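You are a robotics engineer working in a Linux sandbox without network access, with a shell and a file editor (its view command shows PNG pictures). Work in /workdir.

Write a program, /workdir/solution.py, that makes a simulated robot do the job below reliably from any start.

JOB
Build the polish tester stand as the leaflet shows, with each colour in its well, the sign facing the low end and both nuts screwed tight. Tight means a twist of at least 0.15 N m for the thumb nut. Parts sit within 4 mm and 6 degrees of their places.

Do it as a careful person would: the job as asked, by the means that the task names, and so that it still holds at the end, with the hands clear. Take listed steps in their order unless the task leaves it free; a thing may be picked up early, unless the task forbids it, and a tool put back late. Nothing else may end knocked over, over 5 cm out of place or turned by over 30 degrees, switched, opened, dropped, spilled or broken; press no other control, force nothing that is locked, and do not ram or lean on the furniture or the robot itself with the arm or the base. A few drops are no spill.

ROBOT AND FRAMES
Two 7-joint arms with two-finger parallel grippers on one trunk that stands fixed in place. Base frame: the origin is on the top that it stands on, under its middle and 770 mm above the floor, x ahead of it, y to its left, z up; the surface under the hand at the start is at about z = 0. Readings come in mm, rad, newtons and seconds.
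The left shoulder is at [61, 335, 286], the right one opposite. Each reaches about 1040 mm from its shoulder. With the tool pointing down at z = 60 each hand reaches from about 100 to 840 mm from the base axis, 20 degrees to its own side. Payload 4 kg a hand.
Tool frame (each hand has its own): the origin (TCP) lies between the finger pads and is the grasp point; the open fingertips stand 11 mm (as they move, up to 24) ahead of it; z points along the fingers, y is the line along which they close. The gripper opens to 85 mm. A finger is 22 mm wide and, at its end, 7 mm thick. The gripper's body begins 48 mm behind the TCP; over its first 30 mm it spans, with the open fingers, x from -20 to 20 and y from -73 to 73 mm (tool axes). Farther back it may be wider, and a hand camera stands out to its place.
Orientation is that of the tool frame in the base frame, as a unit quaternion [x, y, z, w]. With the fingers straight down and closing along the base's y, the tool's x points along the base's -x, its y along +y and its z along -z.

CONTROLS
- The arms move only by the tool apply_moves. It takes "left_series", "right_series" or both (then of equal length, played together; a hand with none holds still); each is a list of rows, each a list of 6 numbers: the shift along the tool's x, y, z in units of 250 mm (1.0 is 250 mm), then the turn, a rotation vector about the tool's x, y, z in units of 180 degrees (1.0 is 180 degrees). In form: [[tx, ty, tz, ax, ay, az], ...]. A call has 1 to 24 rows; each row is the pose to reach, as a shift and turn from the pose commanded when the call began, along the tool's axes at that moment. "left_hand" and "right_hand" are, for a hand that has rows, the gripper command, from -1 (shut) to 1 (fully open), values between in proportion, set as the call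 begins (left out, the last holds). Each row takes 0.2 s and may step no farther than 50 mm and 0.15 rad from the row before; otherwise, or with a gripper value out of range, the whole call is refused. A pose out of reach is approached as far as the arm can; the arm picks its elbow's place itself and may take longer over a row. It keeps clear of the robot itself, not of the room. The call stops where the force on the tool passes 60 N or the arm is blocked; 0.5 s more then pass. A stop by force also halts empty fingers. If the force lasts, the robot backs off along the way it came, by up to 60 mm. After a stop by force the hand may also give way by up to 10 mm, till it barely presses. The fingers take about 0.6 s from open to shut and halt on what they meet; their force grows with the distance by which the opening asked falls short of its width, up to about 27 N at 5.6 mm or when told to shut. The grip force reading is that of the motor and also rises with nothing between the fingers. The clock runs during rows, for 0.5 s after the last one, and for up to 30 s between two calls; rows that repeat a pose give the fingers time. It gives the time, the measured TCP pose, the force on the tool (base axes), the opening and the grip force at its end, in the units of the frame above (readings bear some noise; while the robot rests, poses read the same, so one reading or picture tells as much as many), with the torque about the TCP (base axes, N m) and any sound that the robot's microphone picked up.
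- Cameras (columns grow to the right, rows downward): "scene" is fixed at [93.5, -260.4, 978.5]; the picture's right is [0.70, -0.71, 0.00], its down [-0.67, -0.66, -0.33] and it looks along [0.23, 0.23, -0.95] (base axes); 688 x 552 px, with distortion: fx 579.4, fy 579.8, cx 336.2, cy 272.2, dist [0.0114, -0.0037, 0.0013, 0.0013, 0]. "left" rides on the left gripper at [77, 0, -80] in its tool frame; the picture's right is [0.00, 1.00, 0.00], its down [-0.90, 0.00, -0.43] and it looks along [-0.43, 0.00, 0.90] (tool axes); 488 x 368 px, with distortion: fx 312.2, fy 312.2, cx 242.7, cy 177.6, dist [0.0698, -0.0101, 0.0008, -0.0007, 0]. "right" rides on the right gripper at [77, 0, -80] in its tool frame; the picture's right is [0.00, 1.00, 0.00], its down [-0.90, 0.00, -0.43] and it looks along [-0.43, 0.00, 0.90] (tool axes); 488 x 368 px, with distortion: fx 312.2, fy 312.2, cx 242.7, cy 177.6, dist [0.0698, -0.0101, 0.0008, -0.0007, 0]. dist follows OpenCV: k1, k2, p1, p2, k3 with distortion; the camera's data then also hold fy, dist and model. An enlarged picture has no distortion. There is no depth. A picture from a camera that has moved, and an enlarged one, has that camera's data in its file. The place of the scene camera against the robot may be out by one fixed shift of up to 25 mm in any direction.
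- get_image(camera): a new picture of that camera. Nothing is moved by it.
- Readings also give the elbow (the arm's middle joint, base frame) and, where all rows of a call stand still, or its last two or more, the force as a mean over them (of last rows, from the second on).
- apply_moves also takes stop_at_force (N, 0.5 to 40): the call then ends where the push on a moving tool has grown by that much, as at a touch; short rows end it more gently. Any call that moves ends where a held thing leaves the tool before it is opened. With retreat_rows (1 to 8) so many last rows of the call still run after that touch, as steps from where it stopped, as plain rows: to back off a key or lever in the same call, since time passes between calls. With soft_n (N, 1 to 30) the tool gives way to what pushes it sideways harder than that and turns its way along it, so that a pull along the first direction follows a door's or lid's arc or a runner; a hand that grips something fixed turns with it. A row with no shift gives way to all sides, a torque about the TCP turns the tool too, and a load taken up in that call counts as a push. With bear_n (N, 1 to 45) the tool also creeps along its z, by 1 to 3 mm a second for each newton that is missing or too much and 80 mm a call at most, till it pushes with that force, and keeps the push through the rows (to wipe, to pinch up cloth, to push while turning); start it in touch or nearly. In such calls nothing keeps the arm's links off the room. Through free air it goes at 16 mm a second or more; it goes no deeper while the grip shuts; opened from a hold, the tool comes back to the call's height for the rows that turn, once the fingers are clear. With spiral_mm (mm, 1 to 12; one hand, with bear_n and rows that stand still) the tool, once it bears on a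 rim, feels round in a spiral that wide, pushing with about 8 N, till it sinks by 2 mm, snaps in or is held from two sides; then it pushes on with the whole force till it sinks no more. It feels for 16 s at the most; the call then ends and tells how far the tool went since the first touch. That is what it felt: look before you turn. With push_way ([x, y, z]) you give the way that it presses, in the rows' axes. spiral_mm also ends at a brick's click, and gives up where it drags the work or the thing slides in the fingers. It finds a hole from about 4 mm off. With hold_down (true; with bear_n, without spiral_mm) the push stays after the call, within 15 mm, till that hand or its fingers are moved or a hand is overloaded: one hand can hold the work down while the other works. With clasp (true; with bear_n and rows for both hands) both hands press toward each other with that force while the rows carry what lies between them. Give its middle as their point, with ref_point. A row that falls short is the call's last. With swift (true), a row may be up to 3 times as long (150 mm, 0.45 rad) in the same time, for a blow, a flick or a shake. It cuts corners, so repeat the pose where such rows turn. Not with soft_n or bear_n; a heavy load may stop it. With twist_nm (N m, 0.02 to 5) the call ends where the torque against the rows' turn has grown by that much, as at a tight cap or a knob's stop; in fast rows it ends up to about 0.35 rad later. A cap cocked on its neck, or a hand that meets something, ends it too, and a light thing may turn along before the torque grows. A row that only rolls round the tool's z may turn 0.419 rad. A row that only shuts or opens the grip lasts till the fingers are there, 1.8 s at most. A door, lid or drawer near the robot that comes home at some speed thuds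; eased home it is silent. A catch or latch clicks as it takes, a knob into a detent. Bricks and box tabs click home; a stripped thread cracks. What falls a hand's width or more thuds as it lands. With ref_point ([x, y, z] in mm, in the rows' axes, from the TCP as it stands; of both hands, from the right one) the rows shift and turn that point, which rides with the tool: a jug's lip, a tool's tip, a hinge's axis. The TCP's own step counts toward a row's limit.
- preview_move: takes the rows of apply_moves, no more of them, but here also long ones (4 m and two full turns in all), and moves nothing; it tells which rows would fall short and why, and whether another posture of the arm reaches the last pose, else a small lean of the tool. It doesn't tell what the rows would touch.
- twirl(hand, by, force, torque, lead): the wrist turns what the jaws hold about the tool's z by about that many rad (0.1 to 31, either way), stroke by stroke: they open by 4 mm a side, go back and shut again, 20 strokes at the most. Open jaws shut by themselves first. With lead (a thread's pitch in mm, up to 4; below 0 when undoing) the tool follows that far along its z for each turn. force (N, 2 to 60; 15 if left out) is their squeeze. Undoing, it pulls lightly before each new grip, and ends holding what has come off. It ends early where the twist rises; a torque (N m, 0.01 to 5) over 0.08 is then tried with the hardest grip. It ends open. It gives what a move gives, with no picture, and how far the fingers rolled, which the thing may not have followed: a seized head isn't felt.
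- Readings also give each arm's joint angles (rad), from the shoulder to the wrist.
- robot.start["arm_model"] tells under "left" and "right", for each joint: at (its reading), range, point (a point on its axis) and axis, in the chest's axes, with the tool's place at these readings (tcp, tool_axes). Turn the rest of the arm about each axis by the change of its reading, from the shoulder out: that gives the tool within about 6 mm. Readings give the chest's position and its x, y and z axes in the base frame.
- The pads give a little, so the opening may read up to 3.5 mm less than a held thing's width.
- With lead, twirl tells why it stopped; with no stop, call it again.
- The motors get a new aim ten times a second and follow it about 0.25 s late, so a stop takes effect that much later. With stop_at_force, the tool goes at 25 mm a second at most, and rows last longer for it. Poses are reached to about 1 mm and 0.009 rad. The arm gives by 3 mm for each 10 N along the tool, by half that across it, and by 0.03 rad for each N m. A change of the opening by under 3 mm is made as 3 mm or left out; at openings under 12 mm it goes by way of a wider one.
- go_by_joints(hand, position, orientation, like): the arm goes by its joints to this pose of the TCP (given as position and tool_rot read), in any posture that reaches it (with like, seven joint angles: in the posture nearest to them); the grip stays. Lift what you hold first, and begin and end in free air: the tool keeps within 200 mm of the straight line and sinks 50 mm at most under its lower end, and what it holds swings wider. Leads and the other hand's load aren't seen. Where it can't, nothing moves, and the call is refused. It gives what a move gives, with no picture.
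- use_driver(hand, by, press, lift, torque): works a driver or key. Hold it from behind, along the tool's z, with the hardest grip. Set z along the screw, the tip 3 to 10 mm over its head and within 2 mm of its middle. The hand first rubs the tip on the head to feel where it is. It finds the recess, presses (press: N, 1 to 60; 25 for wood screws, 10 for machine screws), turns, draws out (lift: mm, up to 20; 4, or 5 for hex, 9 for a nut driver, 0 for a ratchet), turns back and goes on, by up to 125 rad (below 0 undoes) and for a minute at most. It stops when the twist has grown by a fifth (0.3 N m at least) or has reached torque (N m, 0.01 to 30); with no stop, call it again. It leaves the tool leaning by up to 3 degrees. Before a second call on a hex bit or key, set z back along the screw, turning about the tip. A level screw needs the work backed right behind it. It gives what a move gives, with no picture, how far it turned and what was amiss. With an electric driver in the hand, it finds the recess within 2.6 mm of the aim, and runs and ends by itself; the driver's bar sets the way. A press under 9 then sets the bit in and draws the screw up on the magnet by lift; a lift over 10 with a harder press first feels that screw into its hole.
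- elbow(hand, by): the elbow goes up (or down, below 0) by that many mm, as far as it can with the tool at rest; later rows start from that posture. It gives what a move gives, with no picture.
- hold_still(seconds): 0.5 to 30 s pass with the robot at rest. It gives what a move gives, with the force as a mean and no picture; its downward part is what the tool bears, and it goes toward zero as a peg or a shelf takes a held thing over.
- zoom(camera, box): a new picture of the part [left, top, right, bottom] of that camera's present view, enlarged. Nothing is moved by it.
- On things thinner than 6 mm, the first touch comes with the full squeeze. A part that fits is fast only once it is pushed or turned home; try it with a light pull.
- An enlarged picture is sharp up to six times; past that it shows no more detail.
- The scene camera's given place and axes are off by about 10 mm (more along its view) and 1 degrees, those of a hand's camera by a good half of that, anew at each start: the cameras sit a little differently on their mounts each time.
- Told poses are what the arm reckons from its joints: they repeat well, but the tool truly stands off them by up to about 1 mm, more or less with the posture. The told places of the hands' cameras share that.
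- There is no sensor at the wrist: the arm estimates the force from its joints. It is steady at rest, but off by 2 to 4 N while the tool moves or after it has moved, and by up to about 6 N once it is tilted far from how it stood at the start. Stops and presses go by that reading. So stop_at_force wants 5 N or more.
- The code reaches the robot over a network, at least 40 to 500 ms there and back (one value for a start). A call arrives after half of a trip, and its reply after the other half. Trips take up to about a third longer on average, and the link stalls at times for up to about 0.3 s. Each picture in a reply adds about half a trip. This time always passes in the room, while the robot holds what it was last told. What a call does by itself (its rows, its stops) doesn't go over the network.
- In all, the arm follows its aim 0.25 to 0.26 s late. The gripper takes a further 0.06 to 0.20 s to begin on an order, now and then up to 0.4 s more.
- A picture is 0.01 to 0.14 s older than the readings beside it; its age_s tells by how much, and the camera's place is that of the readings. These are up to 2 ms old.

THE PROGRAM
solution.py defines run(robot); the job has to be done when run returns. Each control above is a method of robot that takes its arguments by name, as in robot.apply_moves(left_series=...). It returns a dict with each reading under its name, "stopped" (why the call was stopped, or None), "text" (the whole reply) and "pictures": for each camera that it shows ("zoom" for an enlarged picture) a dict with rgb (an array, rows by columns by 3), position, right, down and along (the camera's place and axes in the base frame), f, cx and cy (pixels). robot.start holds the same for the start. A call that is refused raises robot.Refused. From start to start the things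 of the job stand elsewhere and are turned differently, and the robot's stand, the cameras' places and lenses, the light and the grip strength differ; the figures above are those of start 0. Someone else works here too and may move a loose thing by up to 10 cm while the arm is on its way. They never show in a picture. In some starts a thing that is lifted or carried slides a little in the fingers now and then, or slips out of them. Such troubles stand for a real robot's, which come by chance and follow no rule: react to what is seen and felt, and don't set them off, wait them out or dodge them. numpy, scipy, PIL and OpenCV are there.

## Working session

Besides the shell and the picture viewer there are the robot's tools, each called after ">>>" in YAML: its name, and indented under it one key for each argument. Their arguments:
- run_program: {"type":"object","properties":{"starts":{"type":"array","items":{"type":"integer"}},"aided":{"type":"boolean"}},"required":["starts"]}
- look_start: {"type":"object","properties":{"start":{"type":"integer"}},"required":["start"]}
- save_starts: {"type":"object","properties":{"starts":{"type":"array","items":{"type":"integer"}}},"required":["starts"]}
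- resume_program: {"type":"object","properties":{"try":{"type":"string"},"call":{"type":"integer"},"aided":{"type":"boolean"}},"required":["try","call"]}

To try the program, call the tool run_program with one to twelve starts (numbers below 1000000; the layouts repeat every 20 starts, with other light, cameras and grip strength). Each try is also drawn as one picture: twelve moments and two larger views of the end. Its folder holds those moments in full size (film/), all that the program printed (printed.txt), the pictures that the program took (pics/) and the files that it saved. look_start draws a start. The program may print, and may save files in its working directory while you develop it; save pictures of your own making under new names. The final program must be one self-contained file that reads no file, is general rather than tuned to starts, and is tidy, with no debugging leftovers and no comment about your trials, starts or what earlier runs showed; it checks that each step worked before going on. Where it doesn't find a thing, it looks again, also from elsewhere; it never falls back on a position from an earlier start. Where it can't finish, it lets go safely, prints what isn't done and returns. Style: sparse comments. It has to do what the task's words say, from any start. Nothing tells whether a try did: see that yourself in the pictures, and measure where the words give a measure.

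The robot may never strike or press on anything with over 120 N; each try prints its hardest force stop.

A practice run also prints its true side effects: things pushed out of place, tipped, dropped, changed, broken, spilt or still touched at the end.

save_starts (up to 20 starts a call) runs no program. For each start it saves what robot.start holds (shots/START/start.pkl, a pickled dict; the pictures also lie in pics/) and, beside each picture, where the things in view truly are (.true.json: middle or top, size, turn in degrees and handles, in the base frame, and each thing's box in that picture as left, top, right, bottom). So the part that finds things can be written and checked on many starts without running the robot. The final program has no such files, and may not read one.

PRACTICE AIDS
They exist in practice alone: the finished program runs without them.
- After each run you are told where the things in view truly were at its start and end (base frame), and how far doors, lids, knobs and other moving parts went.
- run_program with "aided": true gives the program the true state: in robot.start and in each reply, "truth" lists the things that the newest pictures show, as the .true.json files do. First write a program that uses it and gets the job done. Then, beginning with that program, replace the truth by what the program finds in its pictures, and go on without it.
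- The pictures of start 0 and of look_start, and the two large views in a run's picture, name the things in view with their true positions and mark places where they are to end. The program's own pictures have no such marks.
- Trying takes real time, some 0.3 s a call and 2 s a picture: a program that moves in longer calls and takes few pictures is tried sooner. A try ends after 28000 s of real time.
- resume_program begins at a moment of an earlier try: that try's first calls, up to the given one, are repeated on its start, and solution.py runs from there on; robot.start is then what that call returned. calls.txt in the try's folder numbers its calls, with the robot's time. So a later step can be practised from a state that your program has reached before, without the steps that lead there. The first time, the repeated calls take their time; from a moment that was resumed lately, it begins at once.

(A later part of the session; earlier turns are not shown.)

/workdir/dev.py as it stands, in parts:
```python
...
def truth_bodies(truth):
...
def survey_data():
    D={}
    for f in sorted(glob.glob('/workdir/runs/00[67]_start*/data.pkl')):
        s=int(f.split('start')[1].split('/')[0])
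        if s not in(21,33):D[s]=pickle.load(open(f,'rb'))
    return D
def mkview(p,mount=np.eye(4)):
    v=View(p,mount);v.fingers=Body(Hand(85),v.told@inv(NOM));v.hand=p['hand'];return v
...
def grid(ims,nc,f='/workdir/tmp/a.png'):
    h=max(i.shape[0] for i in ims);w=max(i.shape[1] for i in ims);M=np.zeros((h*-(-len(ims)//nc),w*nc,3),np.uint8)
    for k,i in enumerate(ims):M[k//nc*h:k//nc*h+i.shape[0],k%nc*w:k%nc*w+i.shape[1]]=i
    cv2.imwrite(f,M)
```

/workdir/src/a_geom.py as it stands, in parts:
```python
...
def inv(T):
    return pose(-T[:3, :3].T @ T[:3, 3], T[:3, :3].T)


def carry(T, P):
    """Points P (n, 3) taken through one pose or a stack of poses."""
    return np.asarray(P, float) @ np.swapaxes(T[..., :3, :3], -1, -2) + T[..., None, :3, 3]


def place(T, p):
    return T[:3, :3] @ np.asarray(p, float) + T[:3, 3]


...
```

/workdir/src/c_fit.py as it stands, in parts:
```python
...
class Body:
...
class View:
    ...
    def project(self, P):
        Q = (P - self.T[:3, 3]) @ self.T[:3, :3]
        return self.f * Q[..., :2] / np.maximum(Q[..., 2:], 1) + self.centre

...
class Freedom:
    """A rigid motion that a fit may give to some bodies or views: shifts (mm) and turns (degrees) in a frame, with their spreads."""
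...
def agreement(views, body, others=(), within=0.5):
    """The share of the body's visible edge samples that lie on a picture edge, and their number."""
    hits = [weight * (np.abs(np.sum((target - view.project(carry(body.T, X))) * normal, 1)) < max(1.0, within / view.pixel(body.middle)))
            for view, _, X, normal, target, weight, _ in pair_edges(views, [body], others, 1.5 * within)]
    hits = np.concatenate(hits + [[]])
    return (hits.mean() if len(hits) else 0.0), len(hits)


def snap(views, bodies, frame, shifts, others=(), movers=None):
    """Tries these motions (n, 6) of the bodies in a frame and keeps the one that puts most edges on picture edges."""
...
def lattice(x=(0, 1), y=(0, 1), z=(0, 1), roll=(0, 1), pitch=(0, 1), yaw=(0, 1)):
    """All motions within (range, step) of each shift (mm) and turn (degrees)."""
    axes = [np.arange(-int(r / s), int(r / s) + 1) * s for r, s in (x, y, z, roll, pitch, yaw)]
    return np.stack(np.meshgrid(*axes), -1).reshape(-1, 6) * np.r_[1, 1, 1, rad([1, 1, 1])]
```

```bash
cd /workdir; cat src/a_geom.py src/b_shapes.py src/c_fit.py
```

```text
import cv2
import numpy as np
from scipy.spatial.transform import Rotation

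HANDS = ("left", "right")
UP = np.array([0.0, 0.0, 1.0])
rad = np.radians


# ---------------------------------------------------------------- geometry

def unit(v):
    v = np.asarray(v, float)
    return v / (np.linalg.norm(v, axis=-1, keepdims=True) + 1e-12)


def wrap(a):
    return (a + np.pi) % (2 * np.pi) - np.pi


def pose(p=(0, 0, 0), R=np.eye(3)):
    T = np.eye(4)
    T[:3, :3], T[:3, 3] = R, p
    return T


def turn(w):
    return Rotation.from_rotvec(w).as_matrix()


def turn_of(R):
    return Rotation.from_matrix(R[..., :3, :3]).as_rotvec()


def rx(a):
    return pose(R=turn([a, 0, 0]))


def ry(a):
    return pose(R=turn([0, a, 0]))


def rz(a):
    return pose(R=turn([0, 0, a]))


def at(x=0.0, y=0.0, z=0.0):
    return pose((x, y, z))


def inv(T):
    return pose(-T[:3, :3].T @ T[:3, 3], T[:3, :3].T)


def carry(T, P):
    """Points P (n, 3) taken through one pose or a stack of poses."""
    return np.asarray(P, float) @ np.swapaxes(T[..., :3, :3], -1, -2) + T[..., None, :3, 3]


def place(T, p):
    return T[:3, :3] @ np.asarray(p, float) + T[:3, 3]


def heading(T):
    return np.arctan2(T[1, 0], T[0, 0])


def apart(A, B):
    """Distance (mm) and angle (rad) between two poses."""
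    return np.linalg.norm(A[:3, 3] - B[:3, 3]), np.linalg.norm(turn_of(A[:3, :3].T @ B[:3, :3]))


def between(A, B, s):
    w = turn_of(A[:3, :3].T @ B[:3, :3])
    return pose(A[:3, 3] * (1 - s) + B[:3, 3] * s, A[:3, :3] @ turn(w * s))


def swing_to(a, b):
    """The smallest turn, as a rotation vector, that takes direction a to direction b."""
    n = np.cross(a, b)
    return unit(n) * np.arctan2(np.linalg.norm(n, axis=-1), np.sum(a * b, axis=-1))[..., None]


DOWN = rx(np.pi)


# ---------------------------------------------------------------- shapes (mm, origin under the part)

def box(x0, x1, y0, y1, z0, z1):
    return np.array([[x0, y0, z0], [x1, y1, z1]], float)


def mirrored(*boxes):
    return list(boxes) + [box(-b[1, 0], -b[0, 0], b[0, 1], b[1, 1], b[0, 2], b[1, 2]) for b in boxes]


def box_distance(P, B):
    """Signed distance of points (..., 3) from boxes (m, 2, 3), as (..., m)."""
    d = np.abs(P[..., None, :] - B.mean(1)) - (B[:, 1] - B[:, 0]) / 2
    return np.linalg.norm(np.maximum(d, 0), axis=-1) + np.minimum(d.max(-1), 0)


def ring(n):
    a = np.arange(n) * 2 * np.pi / n
    return np.c_[np.cos(a), np.sin(a), np.zeros(n)]


class Shape:
    """Boxes, solids turned about an upright axis (x, y, [(radius, z), ...]) and round holes (x, y, z, radius, facing)."""

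    def __init__(self, boxes=(), turned=(), holes=(), step=3.0):
        self.boxes = np.array(boxes, float).reshape(-1, 2, 3)
        self.turned = [(np.array([x, y, 0.0]), np.array(p, float)) for x, y, p in turned]
        self.holes = holes
        drums = [(c[0], c[1], (a[0] + b[0]) / 2, a[1], b[1]) for c, p in self.turned for a, b in zip(p, p[1:]) if b[1] > a[1]]
        self.drums = np.array(drums, float).reshape(-1, 5)
        self.hull = np.array([*self.boxes, *(box(x - r, x + r, y - r, y + r, a, b) for x, y, r, a, b in drums)])
        self.lo, self.hi = self.hull[:, 0].min(0), self.hull[:, 1].max(0)
        self.middle, self.radius = (self.lo + self.hi) / 2, np.linalg.norm(self.hi - self.lo) / 2
        self.edges = self.sharp_edges(step)

    def distance(self, P):
        d = box_distance(P, self.boxes).min(-1, initial=1e6)
        for x, y, r, a, b in self.drums:
            u, v = np.hypot(P[..., 0] - x, P[..., 1] - y) - r, np.abs(P[..., 2] - (a + b) / 2) - (b - a) / 2
            d = np.minimum(d, np.hypot(np.maximum(u, 0), np.maximum(v, 0)) + np.minimum(np.maximum(u, v), 0))
        return d

    def sharp_edges(self, step):
        """Samples of the edges: place, direction and the normals of the two faces that meet there."""
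        out, E = [], np.eye(3)
        for b in self.boxes:
            for k in range(3):
                i, j = (k + 1) % 3, (k + 2) % 3
                n = max(1, int((b[1, k] - b[0, k] - 2) / min(step, (b[1, k] - b[0, k]) / 5 + 0.5)))
                for si, sj in ((0, 0), (0, 1), (1, 0), (1, 1)):
                    P = np.zeros((n, 3))
                    P[:, k] = b[0, k] + 1 + (np.arange(n) + 0.5) / n * (b[1, k] - b[0, k] - 2)
                    P[:, i], P[:, j] = b[si, i], b[sj, j]
                    u, v = E[i] * (2 * si - 1), E[j] * (2 * sj - 1)
                    free = np.all([self.distance(P + 0.2 * w) > 0 for w in (u + v, u - v, v - u)], 0)
                    out += [(p, E[k], u, v) for p in P[free]]
        for x, y, z, r, facing in self.holes:
            out += [((x, y, z) + r * d, np.cross(UP, d), facing * UP, -d) for d in ring(int(16 + r))]
        for c, profile in self.turned:
            normals = self.profile_normals(profile)
            for (r, z), a, b in zip(profile[1:], normals, normals[1:]):
                out += [(c + r * d + z * UP, np.cross(UP, d), a[0] * d + a[1] * UP, b[0] * d + b[1] * UP) for d in ring(int(12 + 2 * r))]
        return np.array(out)

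    @staticmethod
    def profile_normals(profile):
        d = np.diff(profile, axis=0)
        return unit(np.c_[d[:, 1], -d[:, 0]])

    def outline(self, eye):
        """Edge samples that face an eye (in the shape's frame), the flanks of turned solids included."""
        E = self.edges
        facing = np.einsum("nkj,nj->nk", E[:, 2:], unit(eye - E[:, 0]))
        out = [E[facing.max(1) > 0.08]]
        for c, profile in self.turned:
            e = eye - c
            for a, b, n in zip(profile, profile[1:], self.profile_normals(profile)):
                cos = (a[0] * n[0] - (e[2] - a[1]) * n[1]) / (np.hypot(e[0], e[1]) * n[0] + 1e-9)
                if abs(cos) < 0.97 and b[1] - a[1] > 2:
                    k = int(np.linalg.norm(b - a) / 1.5)
                    S = a + (b - a) * ((np.arange(k) + 0.5) / k)[:, None]
                    for sign in (-1, 1):
                        angle = np.arctan2(e[1], e[0]) + sign * np.arccos(cos)
                        d = np.array([np.cos(angle), np.sin(angle), 0])
                        along, normal = unit((b - a)[0] * d + (b - a)[1] * UP), n[0] * d + n[1] * UP
                        out.append(np.array([(c + r * d + z * UP, along, normal, normal) for r, z in S]))
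        return np.concatenate(out)

    def hides(self, P, eye, grow=0.0):
        """Whether the shape stands between each point and the eye, all in its own frame."""
        D = eye - P
        D[np.abs(D) < 1e-6] = 1e-6
        hidden = np.zeros(len(P), bool)
        if len(self.boxes):
            a = (self.boxes[:, 0] - grow - P[:, None]) / D[:, None]
            b = (self.boxes[:, 1] + grow - P[:, None]) / D[:, None]
            near, far = np.minimum(a, b).max(-1), np.maximum(a, b).min(-1)
            hidden |= (np.minimum(far, 1) > np.maximum(near, 0)).any(1)
        for x, y, r, z0, z1 in self.drums:
            Q, DD = P[:, :2] - (x, y), (D[:, :2] ** 2).sum(1)
            mid = -(Q * D[:, :2]).sum(1) / DD
            half = np.sqrt(np.maximum(mid ** 2 - ((Q ** 2).sum(1) - (r + grow) ** 2) / DD, 0))
            a, b = (z0 - grow - P[:, 2]) / D[:, 2], (z1 + grow - P[:, 2]) / D[:, 2]
            hidden |= np.minimum(np.minimum(mid + half, np.maximum(a, b)), 1) > np.maximum(np.maximum(mid - half, np.minimum(a, b)), 0)
        return hidden


SPAN = 75.0          # the slots, the pegs' holes and the studs lie this far to each side
WELLS = (-43.0, 0.0, 43.0)
PEG_Y, STEP_Z = (-42.0, 9.0), (34.0, 68.0)
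NOTCH_Y, POST_Y, POST_Z, STUD_Z = 24.5, 55.0, 152.0, 169.0
FLOOR_Z, RAIL_Z = 12.0, 28.0

BASE = Shape([box(-100, 100, -81, 81, 0, FLOOR_Z)] + mirrored(
    box(60, 69.2, -77, 77, FLOOR_Z, RAIL_Z), box(80.8, 90, -77, 77, FLOOR_Z, RAIL_Z),
    box(69.2, 80.8, -77, -67.8, FLOOR_Z, RAIL_Z), box(69.2, 80.8, 67.8, 77, FLOOR_Z, RAIL_Z)))
SIDE = Shape(
    [box(-5, 5, -67, -18, 0, STEP_Z[0]), box(-5, 5, -18, 19.5, 0, STEP_Z[1]), box(-5, 5, 19.5, 29.5, 0, 40),
     box(-5, 5, 29.5, 43, 0, STEP_Z[1]), box(-5, 5, 43, 67, 0, POST_Z)],
    [(0, y, [(3.5, z), (3.5, z + 12), (2.3, z + 14), (0, z + 14)]) for y, z in zip(PEG_Y, STEP_Z)]
    + [(0, POST_Y, [(3, POST_Z), (3, STUD_Z - 1), (2.2, STUD_Z), (0, STUD_Z)])])
BRACE = Shape([box(-88, 88, -4, 4, 8, 35), box(-69.2, 69.2, -4, 4, 0, 8)] + mirrored(box(80.8, 88, -4, 4, 0, 8)))
TRAY = Shape([box(-87, 87, -22, 22, 0, 15)],
             holes=[(x, 0, 15, 16.5, 1) for x in WELLS] + [(x, 0, z, 4.5, f) for x in (-SPAN, SPAN) for z, f in ((15, 1), (0, -1))])
SIGN = Shape([box(-87, 87, -11, 11, 0, 8), box(-41, 41, -4, 4, 8, 56)], holes=[(x, 0, 8, 4.5, 1) for x in (-SPAN, SPAN)])
BOTTLE = Shape(turned=[(0, 0, [(0, 0), (14, 0), (15.3, 2), (15.3, 30), (13.5, 35), (8.5, 38), (8.5, 40), (8.5, 70.5), (7.5, 72), (0, 72)])])
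NUT = Shape(turned=[(0, 0, [(0, 0), (7.4, 0), (7.4, 3.5), (12.8, 7), (12.8, 15), (10.3, 20), (0, 20)])], holes=[(0, 0, 0, 3.3, -1)])


# ---------------------------------------------------------------- pictures and fitting

def fingertip(gap):
    """How far ahead of the TCP the fingers end at this opening."""
    return np.interp(gap, [0, 20, 40, 60, 75, 85], [24, 23.5, 21.7, 18.3, 14.5, 11])


class Hand:
    """The fingers and their links at one opening, as they stand in a picture's way."""

    def __init__(self, gap):
        g, z = gap / 2, fingertip(gap)
        B = [box(-11, 11, g, g + 7, z - 38, z), box(-8, 8, g, g + 14, z - 45, z - 5), box(-20, 20, g - 4, g + 34, z - 70, z - 38)]
        self.boxes = np.array(B + [b[::-1] * (-1, -1, 1) * (1, 1, 0) + b * (0, 0, 1) for b in B])
        self.drums = []

    hides = Shape.hides


class Body:
    def __init__(self, shape, T=None):
        self.shape, self.T = shape, T

    @property
    def middle(self):
        return place(self.T, self.shape.middle)


class View:
    """One picture, without distortion. T is the camera's pose; tool and gap tell where its fingers were."""

    def __init__(self, picture, mount=np.eye(4), tool=None, gap=85.0):
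        self.f, self.centre = picture["f"], np.array([picture["cx"], picture["cy"]])
        self.rgb = np.asarray(picture["rgb"], np.uint8)
        if picture.get("dist") is not None:
            K = np.array([[self.f, 0, self.centre[0]], [0, picture.get("fy", self.f), self.centre[1]], [0, 0, 1]])
            self.rgb = cv2.undistort(self.rgb, K, np.array(picture["dist"], float), None, K * [[1], [self.f / K[1, 1]], [1]] + 0)
        axes = np.array([picture[k] for k in ("right", "down", "along")]).T
        self.told = pose(picture["position"], Rotation.from_matrix(axes).as_matrix())
        self.T = self.told @ mount
        self.size = np.array(self.rgb.shape[1::-1])
        self.fingers = None if tool is None else Body(Hand(gap), tool)
        self.smooth = cv2.GaussianBlur(np.sqrt(self.rgb.astype(np.float32) + 8) * 24, (0, 0), 0.8)

    def project(self, P):
        Q = (P - self.T[:3, 3]) @ self.T[:3, :3]
        return self.f * Q[..., :2] / np.maximum(Q[..., 2:], 1) + self.centre

    def on_level(self, uv, z):
        D = np.c_[(np.atleast_2d(uv) - self.centre) / self.f, np.ones(len(np.atleast_2d(uv)))] @ self.T[:3, :3].T
        return self.T[:3, 3] + D * ((z - self.T[2, 3]) / np.minimum(D[:, 2], -1e-3))[:, None]

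    def pixel(self, p):
        """The size in mm of a pixel at point p."""
        return (p - self.T[:3, 3]) @ self.T[:3, 2] / self.f

    def sees(self, P, bodies, own=None, border=3):
        uv = self.project(P)
        seen = np.all((uv > border) & (uv < self.size - 1 - border), 1)
        eye = self.T[:3, 3]
        for b in [*bodies, *([self.fingers] if self.fingers else [])]:
            if b is not self.fingers and seen.any():
                rays = unit(P[seen] - eye)
                if np.linalg.norm(np.cross(rays, b.middle - eye), axis=1).min() > b.shape.radius + 3:
                    continue
            back = inv(b.T)
            seen[seen] = ~b.shape.hides(carry(back, P[seen]), place(back, eye), -0.3 if b is own else 1.5 if b is self.fingers else 0.8)
        return seen

    def edges_of(self, body, bodies):
        """The body's visible edge samples: points in its own frame and their outward normals in the picture."""
        E = body.shape.outline(place(inv(body.T), self.T[:3, 3]))
        R, P = body.T[:3, :3], carry(body.T, E[:, 0])
        out = (E[:, 2] + E[:, 3]) @ R.T
        grounded = (P[:, 2] < 9.5) & (out[:, 2] < -0.5)
        keep = ~grounded & self.sees(P + 0.15 * out, [body] + [b for b in bodies if b is not body], body)
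        E, P, out = E[keep], P[keep], out[keep]
        uv = self.project(P)
        along = self.project(P + E[:, 1] @ R.T) - uv
        normal = unit(along[:, ::-1] * (1, -1))
        normal *= np.where(np.sum((self.project(P + out) - uv) * normal, 1) < 0, -1, 1)[:, None]
        keep = np.linalg.norm(along, axis=1) * self.pixel(body.middle) > 0.25
        return E[keep, 0], normal[keep]

    def strength(self, uv, normal, offsets):
        """How sharply the colour changes across each edge sample, at these offsets (px) along its normal."""
        total = 0
        for side in (-1.5, 0, 1.5):
            Q = (uv + side * normal[:, ::-1] * (1, -1))[:, None] + np.asarray(offsets)[:, None] * normal[:, None]
            total = total + sample(self.smooth, Q + 0.7 * normal[:, None]) - sample(self.smooth, Q - 0.7 * normal[:, None])
        return np.linalg.norm(total, axis=-1) / 3

    def match(self, uv, normal, reach):
        """For each edge sample, the offset (px) of the likeliest edge within reach, and a weight for it."""
        offsets = np.arange(-np.ceil(reach) - 1, np.ceil(reach) + 1.1, 0.5)
        S = self.strength(uv, normal, offsets)
        peak = (S[:, 1:-1] > S[:, :-2]) & (S[:, 1:-1] >= S[:, 2:])
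        merit = peak * S[:, 1:-1] / (S[:, 1:-1] + 30) * np.exp(-0.5 * (offsets[1:-1] / (0.7 * reach)) ** 2)
        k, n = merit.argmax(1) + 1, np.arange(len(uv))
        a, b, c = S[n, k - 1], S[n, k], S[n, k + 1]
        found = offsets[k] + 0.25 * (a - c) / np.minimum(a - 2 * b + c, -1e-6)
        return np.where(merit.max(1) > 0, found, 0), (merit.max(1) > 0) * b ** 2 / (b ** 2 + 14 ** 2)


def sample(image, uv):
    flat = np.asarray(uv, np.float32).reshape(-1, 2)
    grid = np.zeros((-(-max(len(flat), 1) // 1024) * 1024, 2), np.float32)
    grid[:len(flat)] = flat
    got = cv2.remap(image, grid.reshape(-1, 1024, 2), None, cv2.INTER_LINEAR, borderMode=cv2.BORDER_REPLICATE)
    return got.reshape(-1, *image.shape[2:])[:len(flat)].reshape(*np.shape(uv)[:-1], *image.shape[2:])


class Freedom:
    """A rigid motion that a fit may give to some bodies or views: shifts (mm) and turns (degrees) in a frame, with their spreads."""

    def __init__(self, things, frame, shift, tilt):
        self.things = list(things)
        self.frames = dict(zip(map(id, self.things), frame if isinstance(frame, list) else [frame] * len(self.things)))
        self.spread = np.r_[np.broadcast_to(shift, 3), rad(np.broadcast_to(tilt, 3))] + 1e-6
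        self.moved = np.zeros(6)

    def rows(self, thing, P, pull):
        if id(thing) not in self.frames:
            return np.zeros((len(P), 6))
        F = self.frames[id(thing)]
        return np.c_[pull @ F[:3, :3], np.cross(P - F[:3, 3], pull) @ F[:3, :3]]

    def apply(self, step):
        self.moved += step
        for thing in self.things:
            F = self.frames[id(thing)]
            thing.T = F @ pose(step[:3], turn(step[3:])) @ inv(F) @ thing.T


def pair_edges(views, bodies, others, reach):
    """Model edge samples paired with picture edges found within reach (mm)."""
    pairs = []
    for view in views:
        for body in bodies:
            X, normal = view.edges_of(body, [*bodies, *others])
            if len(X):
                uv, pixel = view.project(carry(body.T, X)), view.pixel(body.middle)
                offset, weight = view.match(uv, normal, max(1.5, reach / pixel))
                pairs.append((view, body, X, normal, uv + offset[:, None] * normal, weight, max(0.5, 0.4 * reach / pixel)))
    return pairs


def adjust(pairs, freedoms, rounds=3, trust=1.0):
    """Robust least squares over the freedoms. Returns the covariance of their motions."""
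    prior = np.concatenate([f.spread for f in freedoms]) ** -2.0
    H = np.diag(prior)
    for _ in range(rounds):
        H, g = np.diag(prior), -prior * np.concatenate([f.moved for f in freedoms])
        for view, body, X, normal, target, weight, scale in pairs:
            P = carry(body.T, X)
            Q = (P - view.T[:3, 3]) @ view.T[:3, :3]
            miss = np.sum((target - view.project(P)) * normal, 1)
            pull = (view.f / Q[:, 2:] * np.c_[normal, -np.sum(normal * Q[:, :2], 1) / Q[:, 2]]) @ view.T[:3, :3].T
            J = np.hstack([f.rows(body, P, pull) - f.rows(view, P, pull) for f in freedoms])
            w = weight / (1 + (miss / (scale * trust)) ** 2) / (2 * scale) ** 2
            H, g = H + J.T * w @ J, g + J.T @ (w * miss)
        for f, step in zip(freedoms, np.linalg.solve(H, g).reshape(-1, 6)):
            f.apply(step)
    return np.linalg.inv(H)


def fit(views, bodies, freedoms, others=(), reaches=(3, 1.5, 0.8, 0.5)):
    for reach in reaches:
        covariance = adjust(pair_edges(views, bodies, others, reach), freedoms)
    return covariance


def agreement(views, body, others=(), within=0.5):
    """The share of the body's visible edge samples that lie on a picture edge, and their number."""
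    hits = [weight * (np.abs(np.sum((target - view.project(carry(body.T, X))) * normal, 1)) < max(1.0, within / view.pixel(body.middle)))
            for view, _, X, normal, target, weight, _ in pair_edges(views, [body], others, 1.5 * within)]
    hits = np.concatenate(hits + [[]])
    return (hits.mean() if len(hits) else 0.0), len(hits)


def snap(views, bodies, frame, shifts, others=(), movers=None):
    """Tries these motions (n, 6) of the bodies in a frame and keeps the one that puts most edges on picture edges."""
    steps = np.tile(np.eye(4), (len(shifts), 1, 1))
    steps[:, :3, :3], steps[:, :3, 3] = turn(shifts[:, 3:]), shifts[:, :3]
    steps = frame @ steps @ inv(frame)
    score = np.zeros(len(steps))
    for view in views:
        for body in bodies:
            X, normal = view.edges_of(body, [*bodies, *others])
            X, normal = X[::1 + len(X) // 250], normal[::1 + len(X) // 250]
            if len(X):
                P = carry(body.T, X)
                uv = view.project(P)
                slide = np.sum((view.project(carry(steps, P)) - uv) * normal, -1)
                reach = int(min(np.abs(slide).max(), 80)) + 2
                S = view.strength(uv, normal, np.arange(-reach, reach + 1.0))
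                S = cv2.GaussianBlur(S / (S + 25), (0, 1), max(0.5, 0.4 / view.pixel(body.middle)))
                score += S[np.arange(len(X)), np.clip(np.rint(slide).astype(int) + reach, 0, 2 * reach)].sum(1)
    for body in movers or bodies:
        body.T = steps[score.argmax()] @ body.T


def lattice(x=(0, 1), y=(0, 1), z=(0, 1), roll=(0, 1), pitch=(0, 1), yaw=(0, 1)):
    """All motions within (range, step) of each shift (mm) and turn (degrees)."""
    axes = [np.arange(-int(r / s), int(r / s) + 1) * s for r, s in (x, y, z, roll, pitch, yaw)]
    return np.stack(np.meshgrid(*axes), -1).reshape(-1, 6) * np.r_[1, 1, 1, rad([1, 1, 1])]
```

```bash
cd /workdir; cat dev.py exp/e3.py exp/kin.py; cat tmp/t.py
```

```text
import glob,pickle,sys,time,json,os
for _f in sorted(glob.glob('/workdir/src/*.py')):exec(compile(open(_f).read(),_f,'exec'))
np.set_printoptions(precision=2,suppress=True,linewidth=170)
NOM=pose([77,0,-80],Rotation.from_matrix(np.array([[0,1,0],[-.9028,0,-.43],[-.43,0,.9028]]).T).as_matrix())
SHAPES={'base':BASE,'side':SIDE,'brace':BRACE,'tray':TRAY,'sign':SIGN,'polish tester':BOTTLE,'nut':NUT}
def truth_bodies(truth):
    L={(t['name'],tuple(t['centre'])):t for l in truth if l for t in l};out=[]
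    for t in L.values():
        for k,S in SHAPES.items():
            if k in t['name'] and 'board' not in t['name']:
                if any(b.name==t['name'] and np.linalg.norm(b.middle-t['centre'])<20 for b in out):continue
                tilt=t['tilt'];T=at(*t['centre'])@rz(rad(t['yaw']))
                if tilt:
                    T=T@rx(rad(-tilt if S is SIGN or (S is BOTTLE and t['yaw']<0 and t['centre'][0]>400) or (S is BOTTLE and t['yaw']>0 and t['centre'][0]<400) else tilt))
                b=Body(S,T@at(*-S.middle));b.name=t['name'];b.tilt=tilt;out.append(b)
    return out
def survey_data():
    D={}
    for f in sorted(glob.glob('/workdir/runs/00[67]_start*/data.pkl')):
        s=int(f.split('start')[1].split('/')[0])
        if s not in(21,33):D[s]=pickle.load(open(f,'rb'))
    return D
def mkview(p,mount=np.eye(4)):
    v=View(p,mount);v.fingers=Body(Hand(85),v.told@inv(NOM));v.hand=p['hand'];return v
def draw(view,bodies,k=2,col=(0,255,255)):
    im=cv2.resize(view.rgb,None,fx=k,fy=k,interpolation=cv2.INTER_CUBIC)[...,::-1].copy()
    for b in bodies:
        X,n=view.edges_of(b,bodies)
        for u in view.project(carry(b.T,X)):cv2.circle(im,tuple(((u+.5)*k*16-8).astype(int)),12,col,-1,cv2.LINE_AA,4)
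    return im
def grid(ims,nc,f='/workdir/tmp/a.png'):
    h=max(i.shape[0] for i in ims);w=max(i.shape[1] for i in ims);M=np.zeros((h*-(-len(ims)//nc),w*nc,3),np.uint8)
    for k,i in enumerate(ims):M[k//nc*h:k//nc*h+i.shape[0],k%nc*w:k%nc*w+i.shape[1]]=i
    cv2.imwrite(f,M)
class Arm:
    def __init__(s,start,h):
        m=start['arm_model'][h];P=np.array(m['point']);s.name=h
        s.shoulder=np.array([*P[0,:2],P[1,2]])+start['chest position']
        s.L=[np.linalg.norm(P[3]-P[1]),np.linalg.norm(P[5]-P[3]),np.linalg.norm(np.array(m['tcp'])-P[5])]
        s.cmd=pose(start[h+'_position'],Rotation.from_quat(start[h+'_tool_rot']).as_matrix())
    def coords(s,T):
        w=T[:3,3]-s.L[2]*T[:3,2]-s.shoulder;phi=np.arctan2(w[1],w[0])
        R=rz(-phi)[:3,:3]@T[:3,:3];sw=swing_to(-UP,R[:,2]);Q=turn(-sw)@R
        return np.array([phi,np.hypot(w[0],w[1]),T[2,3],sw[0],sw[1],np.arctan2(Q[1,0],Q[0,0])])
    def from_coords(s,c):
        T=rz(c[0])@pose(R=turn([c[3],c[4],0]))@rz(c[5])@DOWN
        T[:2,3]=s.shoulder[:2]+c[1]*np.array([np.cos(c[0]),np.sin(c[0])])+s.L[2]*T[:2,2];T[2,3]=c[2]
        return T
    def sweep(s,A,B,step=46,ang=.3):
        a,b=s.coords(A),s.coords(B);P=[s.from_coords(a+(b-a)*t) for t in np.linspace(0,1,9)]
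        n=int(np.ceil(8*max(max(d/step,w/ang) for d,w in map(apart,P,P[1:]))))
        return [s.from_coords(a+(b-a)*t) for t in np.linspace(0,1,n+1)[1:]]
def eye(p,a,pitch=0):
    M=pose([77,0,-80],np.array([[0,1,0],[-.9028,0,-.43],[-.43,0,.9028]]).T)
    return at(*p)@rz(a)@ry(pitch)@pose(R=np.array([[0,-1,0],[-1,0,0],[0,0,-1.]]).T)@inv(M)
def run(robot):
    import time,pickle
    arms={h:Arm(robot.start,h) for h in HANDS};log=[];pics=[]
    def go(**goal):
        P={h:arms[h].sweep(arms[h].cmd,T,70,.25) for h,T in goal.items()};n=max(map(len,P.values()))+1
        for h in P:P[h]+=[P[h][-1]]*(n-len(P[h]))
        for i in range(0,n,24):
            a={}
            for h in P:
                D=[inv(arms[h].cmd)@T for T in P[h][i:i+24]];a[h+'_series']=[[*d[:3,3]/250,*turn_of(d)/np.pi] for d in D];arms[h].cmd=P[h][i:i+24][-1]
            t=time.time();r=robot.apply_moves(swift=True,**a)
            for h in P:
                M=pose(r[h+'_position'],Rotation.from_quat(r[h+'_tool_rot']).as_matrix());d=apart(M,arms[h].cmd)
                log.append('%s n=%d t=%.1f real=%.1f err %.1f %.2f q %s %s'%(h,n,r['t'],time.time()-t,d[0],np.degrees(d[1]),r[h+'_joint angles'],[l for l in r['text'].split('\n') if 'reach' in l or 'stopped' in l]))
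                if d[0]>3 or r['stopped']:arms[h].cmd=M
        return r
    truth=[]
    def shot(h,box=None):
        r=robot.zoom(camera=h,box=box) if box else robot.get_image(camera=h)
        p=dict(r['pictures']['zoom' if box else h]);p['hand']=h;pics.append(p);truth.append(r.get('truth'))
    go(left=eye([310,230,540],0),right=eye([310,-300,540],0));shot('left');shot('right')
    go(left=eye([340,270,540],rad(-90)),right=eye([340,-370,540],rad(90)));shot('left');shot('right')
    B=[t for l in truth+[robot.start['truth']] for t in l if t['name']=='tester stand base'][0]['centre'][:2]
    for h,o,s in(('left','right',1),('right','left',-1)):
        phi=np.arctan2(*(np.array(B)-arms[h].shoulder[:2])[::-1])
        for k,(tw,pitch) in enumerate(((-90*s,0),(0,15),(90*s,0))):
            a=phi+rad(tw);d=330*np.sin(rad(pitch))
            g={h:eye([B[0]+d*np.cos(a),B[1]+d*np.sin(a),350],a,rad(pitch))}
            if k==0:g[o]=at(330,-480*s,380)@DOWN
            go(**g);shot(h,[100,76,388,292])
    def thing(n,k=0):
        L={tuple(t['centre']):t for l in truth for t in l if n in t['name']};return list(L.values())[k%len(L)]
    def close(h,t,d,pitch,half,tw=0):
        c=np.array(t['centre']);a=np.arctan2(*(c[:2]-arms[h].shoulder[:2])[::-1])+rad(tw);pitch=rad(pitch)
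        return eye(c+d*np.array([np.sin(pitch)*np.cos(a),np.sin(pitch)*np.sin(a),np.cos(pitch)]),a,pitch)
    def box(w):return [244-w,178-w*3//4,244+w,178+w*3//4]
    go(left=close('left',thing('tray',1),230,25,0,-60),right=close('right',thing('nut',1),260,35,0));shot('left',box(160));shot('right',box(45))
    go(left=close('left',thing('sign'),260,30,0,-140),right=close('right',thing('yellow'),260,40,0,60));shot('left',box(160));shot('right',box(90))
    pickle.dump((pics,truth),open('data.pkl','wb'));open('log.txt','w').write('\n'.join(log))
class Kin:
    def __init__(s,start,h):
        m=start['arm_model'][h];C=pose(start['chest position'],np.array(start['chest axes']).T)
        s.at=np.array(m['at']);s.lim=np.array(m['range'])
        s.pt=np.array(m['point'])@C[:3,:3].T+C[:3,3];s.ax=np.array(m['axis'])@C[:3,:3].T
        s.ax/=np.linalg.norm(s.ax,axis=1)[:,None]
        s.T0=C@pose(m['tcp'],Rot.from_matrix(np.array(m['tool_axes']).T).as_matrix())
    def fk(s,q):
        R=np.eye(3);t=np.zeros(3);P=[];A=[]
        for i in range(7):
            P.append(R@s.pt[i]+t);A.append(R@s.ax[i])
            Ri=rv(s.ax[i]*(q[i]-s.at[i]));t=t+R@(s.pt[i]-Ri@s.pt[i]);R=R@Ri
        return pose(t,R)@s.T0,np.array(P),np.array(A)
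    def ik(s,T,q0=None):
        w=T[:3,3]-T[:3,2]*310-s.pt[0];az=np.arctan2(w[1],w[0])*s.ax[0,2]
        q=np.array([az,.4,0,1.6,0,1.1,0.]) if q0 is None else np.array(q0)
        if q0 is None:
            F=s.fk(q)[0];D=F[:3,:3].T@T[:3,:3];q[6]=np.arctan2(D[1,0]-D[0,1],D[0,0]+D[1,1])*np.sign(s.fk(q)[2][6]@F[:3,2])
        for it in range(60):
            F,P,A=s.fk(q)
            e=np.r_[(T[:3,3]-F[:3,3])/300,Rot.from_matrix(T[:3,:3]@F[:3,:3].T).as_rotvec()]
            if np.abs(e).max()<1e-4:break
            J=np.r_[np.cross(A,F[:3,3]-P).T/300,A.T];J[:,2]=0
            dq=J.T@np.linalg.solve(J@J.T+1e-3*np.eye(6),e);q+=dq*min(1,.4/np.abs(dq).max())
        q=(q+np.pi)%(2*np.pi)-np.pi
        ok=np.abs(e).max()<1e-3 and np.all(q>s.lim[:,0]+.03) and np.all(q<s.lim[:,1]-.03)
        return q,ok
exec(open('dev.py').read())
D=survey_data();mounts={};res=[]
for s,(P,tr) in D.items():
    B=[b for b in truth_bodies(tr) if b.shape is BASE][0];T0=B.T.copy();t=time.time()
    pairs=[];V=[]
    for p in P[4:10]:
        v=mkview(p);b=Body(BASE,T0.copy())
        snap([v],[b],b.T,lattice((16,1),(16,1),(8,4),yaw=(1.5,.75)))
        fit([v],[b],[Freedom([b],b.T,10,2)])
        a=agreement([v],b)
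        if a[0]>.4 and a[1]>300:pairs+=[(v,B,*q[2:]) for q in pair_edges([v],[b],[],.5)];V.append(v)
        else:print('  bad',s,a)
    H={h:Freedom([v for v in V if v.hand==h],[v.told for v in V if v.hand==h],8,1) for h in HANDS}
    J=[Freedom([v],v.told,.4,.08) for v in V];FB=Freedom([B],B.T,(20,20,.3),(.05,.05,5))
    for tr_ in(100,10,1):C=adjust(pairs,[*H.values(),FB,*J],trust=tr_)
    mounts[s]={h:pose(H[h].moved[:3],turn(H[h].moved[3:])) for h in HANDS}
    print(s,*[np.r_[H[h].moved[:3],np.degrees(H[h].moved[3:])] for h in HANDS],'base',FB.moved[:3],'jit',np.abs([j.moved[:3] for j in J]).max().round(2),np.degrees(np.abs([j.moved[3:] for j in J]).max()).round(2),'%.1fs'%(time.time()-t),'%.2f'%agreement(V,B)[0])
    res.append((V,B))
print(np.sqrt(np.diag(C))[:12]*np.tile([1,1,1,57,57,57],2))
pickle.dump(mounts,open('tmp/mounts.pkl','wb'))
grid([draw(res[4][0][i],[res[4][1]],1.5) for i in(0,1)],2)
```

View /workdir/start0/pics/000_scene.png

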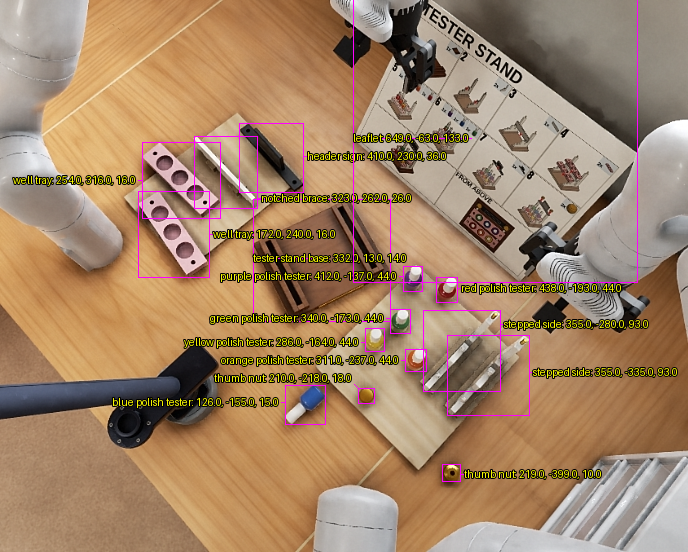

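```bash
cd /workdir; cat > tmp/t2.py <<'E'
exec(open('dev.py').read())
D=survey_data()
print(list(D))
P,tr=D[37]
for t in {(t['name'],tuple(t['centre'])):t for l in tr if l for t in l}.values():print(t)
grid([p['rgb'][...,::-1] for p in P],4)
E
python tmp/t2.py | cut -c1-260; cat tmp/rect.py; cat mont.py
```

```text
[0, 16, 5, 6, 23, 24, 28, 29, 30, 32, 35, 37, 38, 39]
{'name': 'tester stand base', 'centre': [303.0, 31.0, 14.0], 'size': [200.0, 164.0, 28.0], 'yaw': 162.0, 'tilt': 0, 'foot_top_z': [0.0, 28.0]}
{'name': 'stepped side', 'centre': [355.0, -280.0, 93.0], 'size': [10.0, 134.0, 169.0], 'yaw': -90.0, 'tilt': 0, 'foot_top_z': [8.0, 177.0]}
{'name': 'well tray', 'centre': [183.0, 260.0, 16.0], 'size': [174.0, 44.0, 15.0], 'yaw': -86.0, 'tilt': 0, 'foot_top_z': [8.0, 23.0]}
{'name': 'stepped side', 'centre': [355.0, -335.0, 93.0], 'size': [10.0, 134.0, 169.0], 'yaw': -90.0, 'tilt': 0, 'foot_top_z': [8.0, 177.0]}
{'name': 'well tray', 'centre': [257.0, 265.0, 16.0], 'size': [174.0, 44.0, 15.0], 'yaw': -86.0, 'tilt': 0, 'foot_top_z': [8.0, 23.0]}
{'name': 'notched brace', 'centre': [327.0, 271.0, 26.0], 'size': [176.0, 8.0, 35.0], 'yaw': -86.0, 'tilt': 0, 'foot_top_z': [8.0, 43.0]}
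{'name': 'header sign', 'centre': [420.0, 334.0, 36.0], 'size': [174.0, 22.0, 56.0], 'yaw': -131.0, 'tilt': 0, 'foot_top_z': [8.0, 64.0]}
{'name': 'red polish tester', 'centre': [219.0, -222.0, 44.0], 'size': [31.0, 31.0, 72.0], 'yaw': -72.0, 'tilt': 0, 'foot_top_z': [8.0, 80.0]}
{'name': 'orange polish tester', 'centre': [126.0, -200.0, 16.0], 'size': [31.0, 31.0, 72.0], 'yaw': -93.0, 'tilt': 90, 'foot_top_z': [-6.0, 37.0]}
{'name': 'yellow polish tester', 'centre': [319.0, -138.0, 44.0], 'size': [31.0, 31.0, 72.0], 'yaw': -40.0, 'tilt': 0, 'foot_top_z': [8.0, 80.0]}
{'name': 'green polish tester', 'centre': [403.0, -220.0, 44.0], 'size': [31.0, 31.0, 72.0], 'yaw': -180.0, 'tilt': 0, 'foot_top_z': [8.0, 80.0]}
{'name': 'blue polish tester', 'centre': [250.0, -157.0, 44.0], 'size': [31.0, 31.0, 72.0], 'yaw': 44.0, 'tilt': 0, 'foot_top_z': [8.0, 80.0]}
{'name': 'purple polish tester', 'centre': [288.0, -238.0, 44.0], 'size': [31.0, 31.0, 72.0], 'yaw': 128.0, 'tilt': 0, 'foot_top_z': [8.0, 80.0]}
{'name': 'thumb nut', 'centre': [220.0, -275.0, 18.0], 'size': [26.0, 26.0, 20.0], 'yaw': -90.0, 'tilt': 0, 'foot_top_z': [8.0, 28.0]}
{'name': 'thumb nut', 'centre': [211.0, -396.0, 10.0], 'size': [26.0, 26.0, 20.0], 'yaw': -120.0, 'tilt': 180, 'foot_top_z': [0.0, 20.0]}
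{'name': 'stand parts board', 'centre': [293.0, 268.0, 10.0], 'size': [200.0, 280.0, 20.0], 'yaw': -86.0, 'tilt': 0, 'foot_top_z': [0.0, 20.0]}
{'name': 'hair roller', 'centre': [300.0, -604.0, 133.0], 'size': [40.0, 40.0, 60.0], 'yaw': 180.0, 'tilt': 0, 'foot_top_z': [103.0, 163.0]}
{'name': 'white drawer unit top drawer', 'centre': [280.0, -714.0, 211.0], 'handles': [[280.0, -547.0, 223.0]], 'moves': 'slides', 'axis': [0.0, 1.0, 0.0], 'now': -0.0, 'shut_open': [0.0, 250.0]}
{'name': 'leaflet', 'centre': [596.0, -27.0, 133.0], 'size': [420.0, 193.0, 265.0], 'yaw': -89.0, 'tilt': 0, 'foot_top_z': [0.0, 265.0]}
exec(open('exp/lib0.py').read())
import json,cv2
def load(f):
    p=json.load(open(f+'.json'));p={k:(np.array(v) if isinstance(v,list) else v) for k,v in p.items()};p['rgb']=cv2.imread(f+'.png');return p
def rectify(p,O,U,V,ur,vr,s=5,grid=10):
    u=np.arange(ur[0],ur[1],1/s);v=np.arange(vr[1],vr[0],-1/s);uu,vv=np.meshgrid(u,v)
    X=np.array(O)+uu.reshape(-1,1)*U+vv.reshape(-1,1)*V;m=project(p,X).astype(np.float32).reshape(len(v),len(u),2)
    im=cv2.remap(p['rgb'],m[...,0],m[...,1],cv2.INTER_CUBIC);raw=im.copy()
    for a in np.arange(np.ceil(ur[0]/grid)*grid,ur[1],grid):
        x=int(round((a-ur[0])*s));cv2.putText(im,'%d'%a,(x-8,12),0,.35,(255,255,0))
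        for b in np.arange(np.ceil(vr[0]/grid)*grid,vr[1],grid):
            y=int(round((vr[1]-b)*s));cv2.drawMarker(im,(x,y),(255,0,0),cv2.MARKER_CROSS,5);cv2.putText(im,'%d'%b,(0,y+4),0,.35,(255,255,0))
    return im,raw,u,v
def edges(raw,u,v,row=None,col=None,th=6):
    g=raw.astype(float)
    if row is not None: i=np.argmin(abs(v-row));l=g[i-2:i+3].mean(0);c=u
    else: i=np.argmin(abs(u-col));l=g[:,i-2:i+3].mean(1);c=v
    d=np.linalg.norm(np.gradient(cv2.GaussianBlur(l,(1,5),1),axis=0),axis=1)
    return [(round(float(c[k]+(c[1]-c[0])*.5*(d[k-1]-d[k+1])/(d[k-1]-2*d[k]+d[k+1])),1),int(d[k])) for k in range(1,len(d)-1) if d[k]>th and d[k]>d[k-1] and d[k]>=d[k+1]]
import sys
from PIL import Image,ImageDraw
out=sys.argv[1];nc=int(sys.argv[2]);fs=sys.argv[3:]
ims=[Image.open(f).convert('RGB') for f in fs]
w=max(i.width for i in ims);h=max(i.height for i in ims)
M=Image.new('RGB',(w*nc,h*((len(ims)+nc-1)//nc)))
for k,i in enumerate(ims):
    M.paste(i,((k%nc)*w,(k//nc)*h));ImageDraw.Draw(M).text(((k%nc)*w+3,(k//nc)*h+3),fs[k].split('/')[-1],fill=(0,255,255))
M.save(out)
```

View /workdir/tmp/a.png

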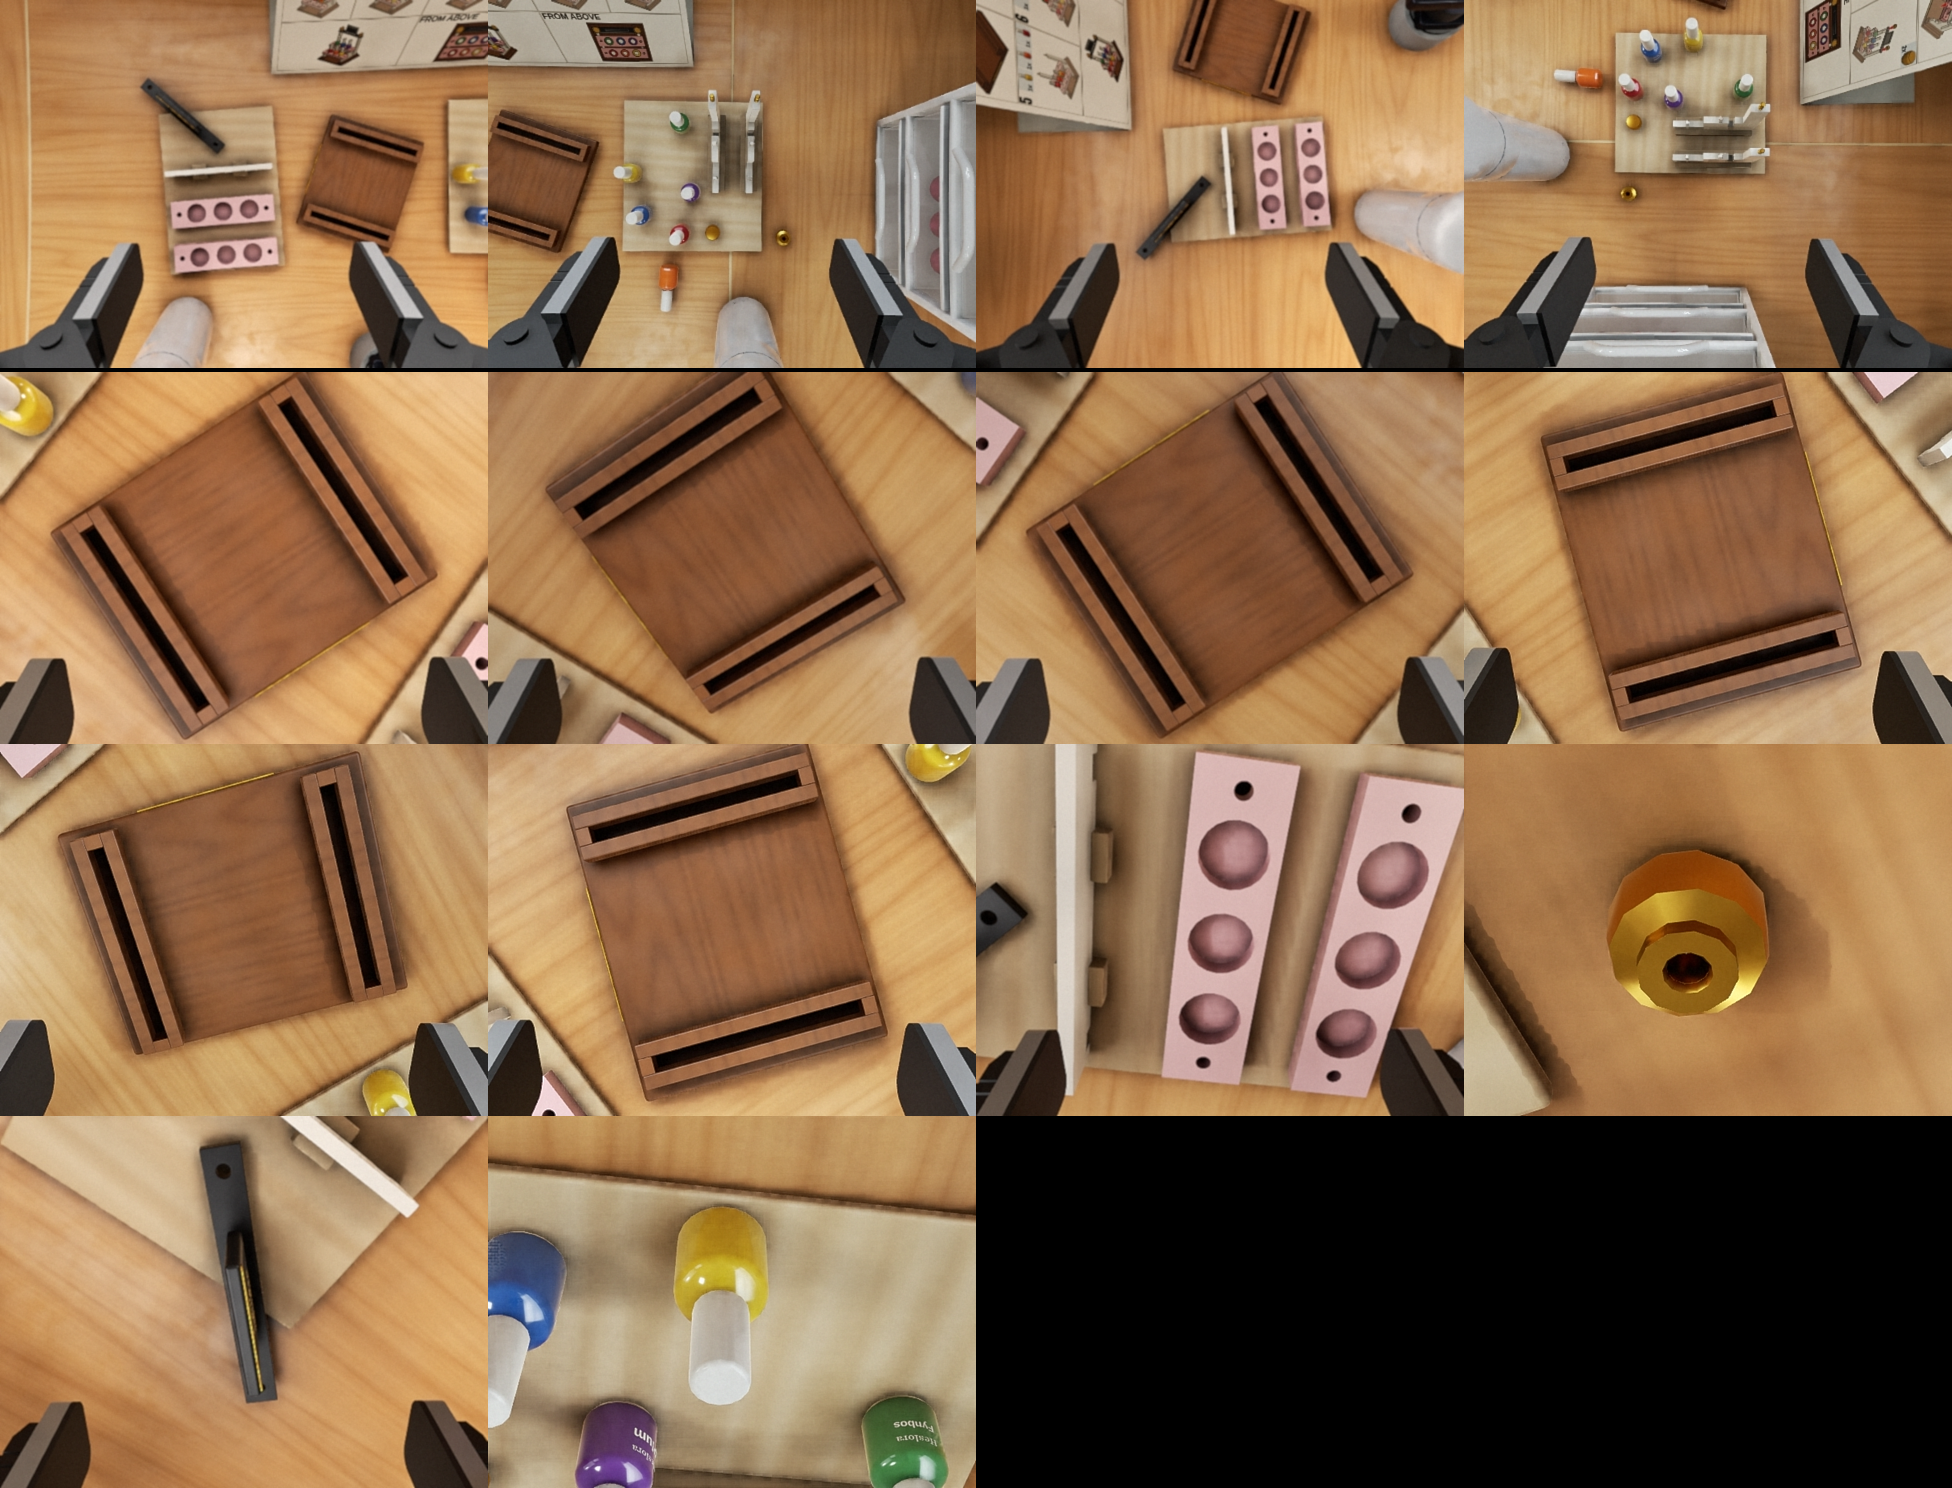

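```bash
cd /workdir; cat > tmp/t2.py <<'E'
exec(open('dev.py').read())
D=survey_data()
def rect(v,T,z,xr,yr,s=4):
    u=np.arange(*xr,1/s);w=np.arange(yr[1],yr[0],-1/s);uu,ww=np.meshgrid(u,w)
    P=carry(T,np.stack([uu,ww,0*uu+z],-1).reshape(-1,3));m=v.project(P).astype(np.float32).reshape(len(w),len(u),2)
    im=cv2.remap(v.rgb[...,::-1].copy(),m[...,0],m[...,1],cv2.INTER_CUBIC)
    im=np.clip(im*1.6,0,255).astype(np.uint8)
    for a in np.arange(np.ceil(xr[0]/10)*10,xr[1],10):
        x=int(round((a-xr[0])*s));cv2.putText(im,'%d'%a,(x-8,12),0,.35,(255,255,0))
        for b in np.arange(np.ceil(yr[0]/10)*10,yr[1],10):
            y=int(round((yr[1]-b)*s));cv2.drawMarker(im,(x,y),(255,255,0),cv2.MARKER_CROSS,3);cv2.putText(im,'%d'%b,(0,y+4),0,.35,(255,255,0))
    return im
P,tr=D[39];B=[b for b in truth_bodies(tr) if b.shape is BASE][0];ims=[]
for p in P[7:9]:
    v=mkview(p);b=Body(BASE,B.T.copy())
    snap([v],[b],b.T,lattice((16,1),(16,1),(8,4),yaw=(1.5,.75)))
    fit([v],[b],[Freedom([b],b.T,10,2)]);print(agreement([v],b),place(inv(b.T),v.T[:3,3]))
    ims.append(rect(v,b.T,28,(-110,110),(-92,92)))
grid(ims,2)
E
python tmp/t2.py
```

```text
(np.float64(0.6177814104224948), 643) [  6.49  -4.62 353.5 ]
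(np.float64(0.6906248814035808), 620) [ 48.62  71.45 354.87]
```

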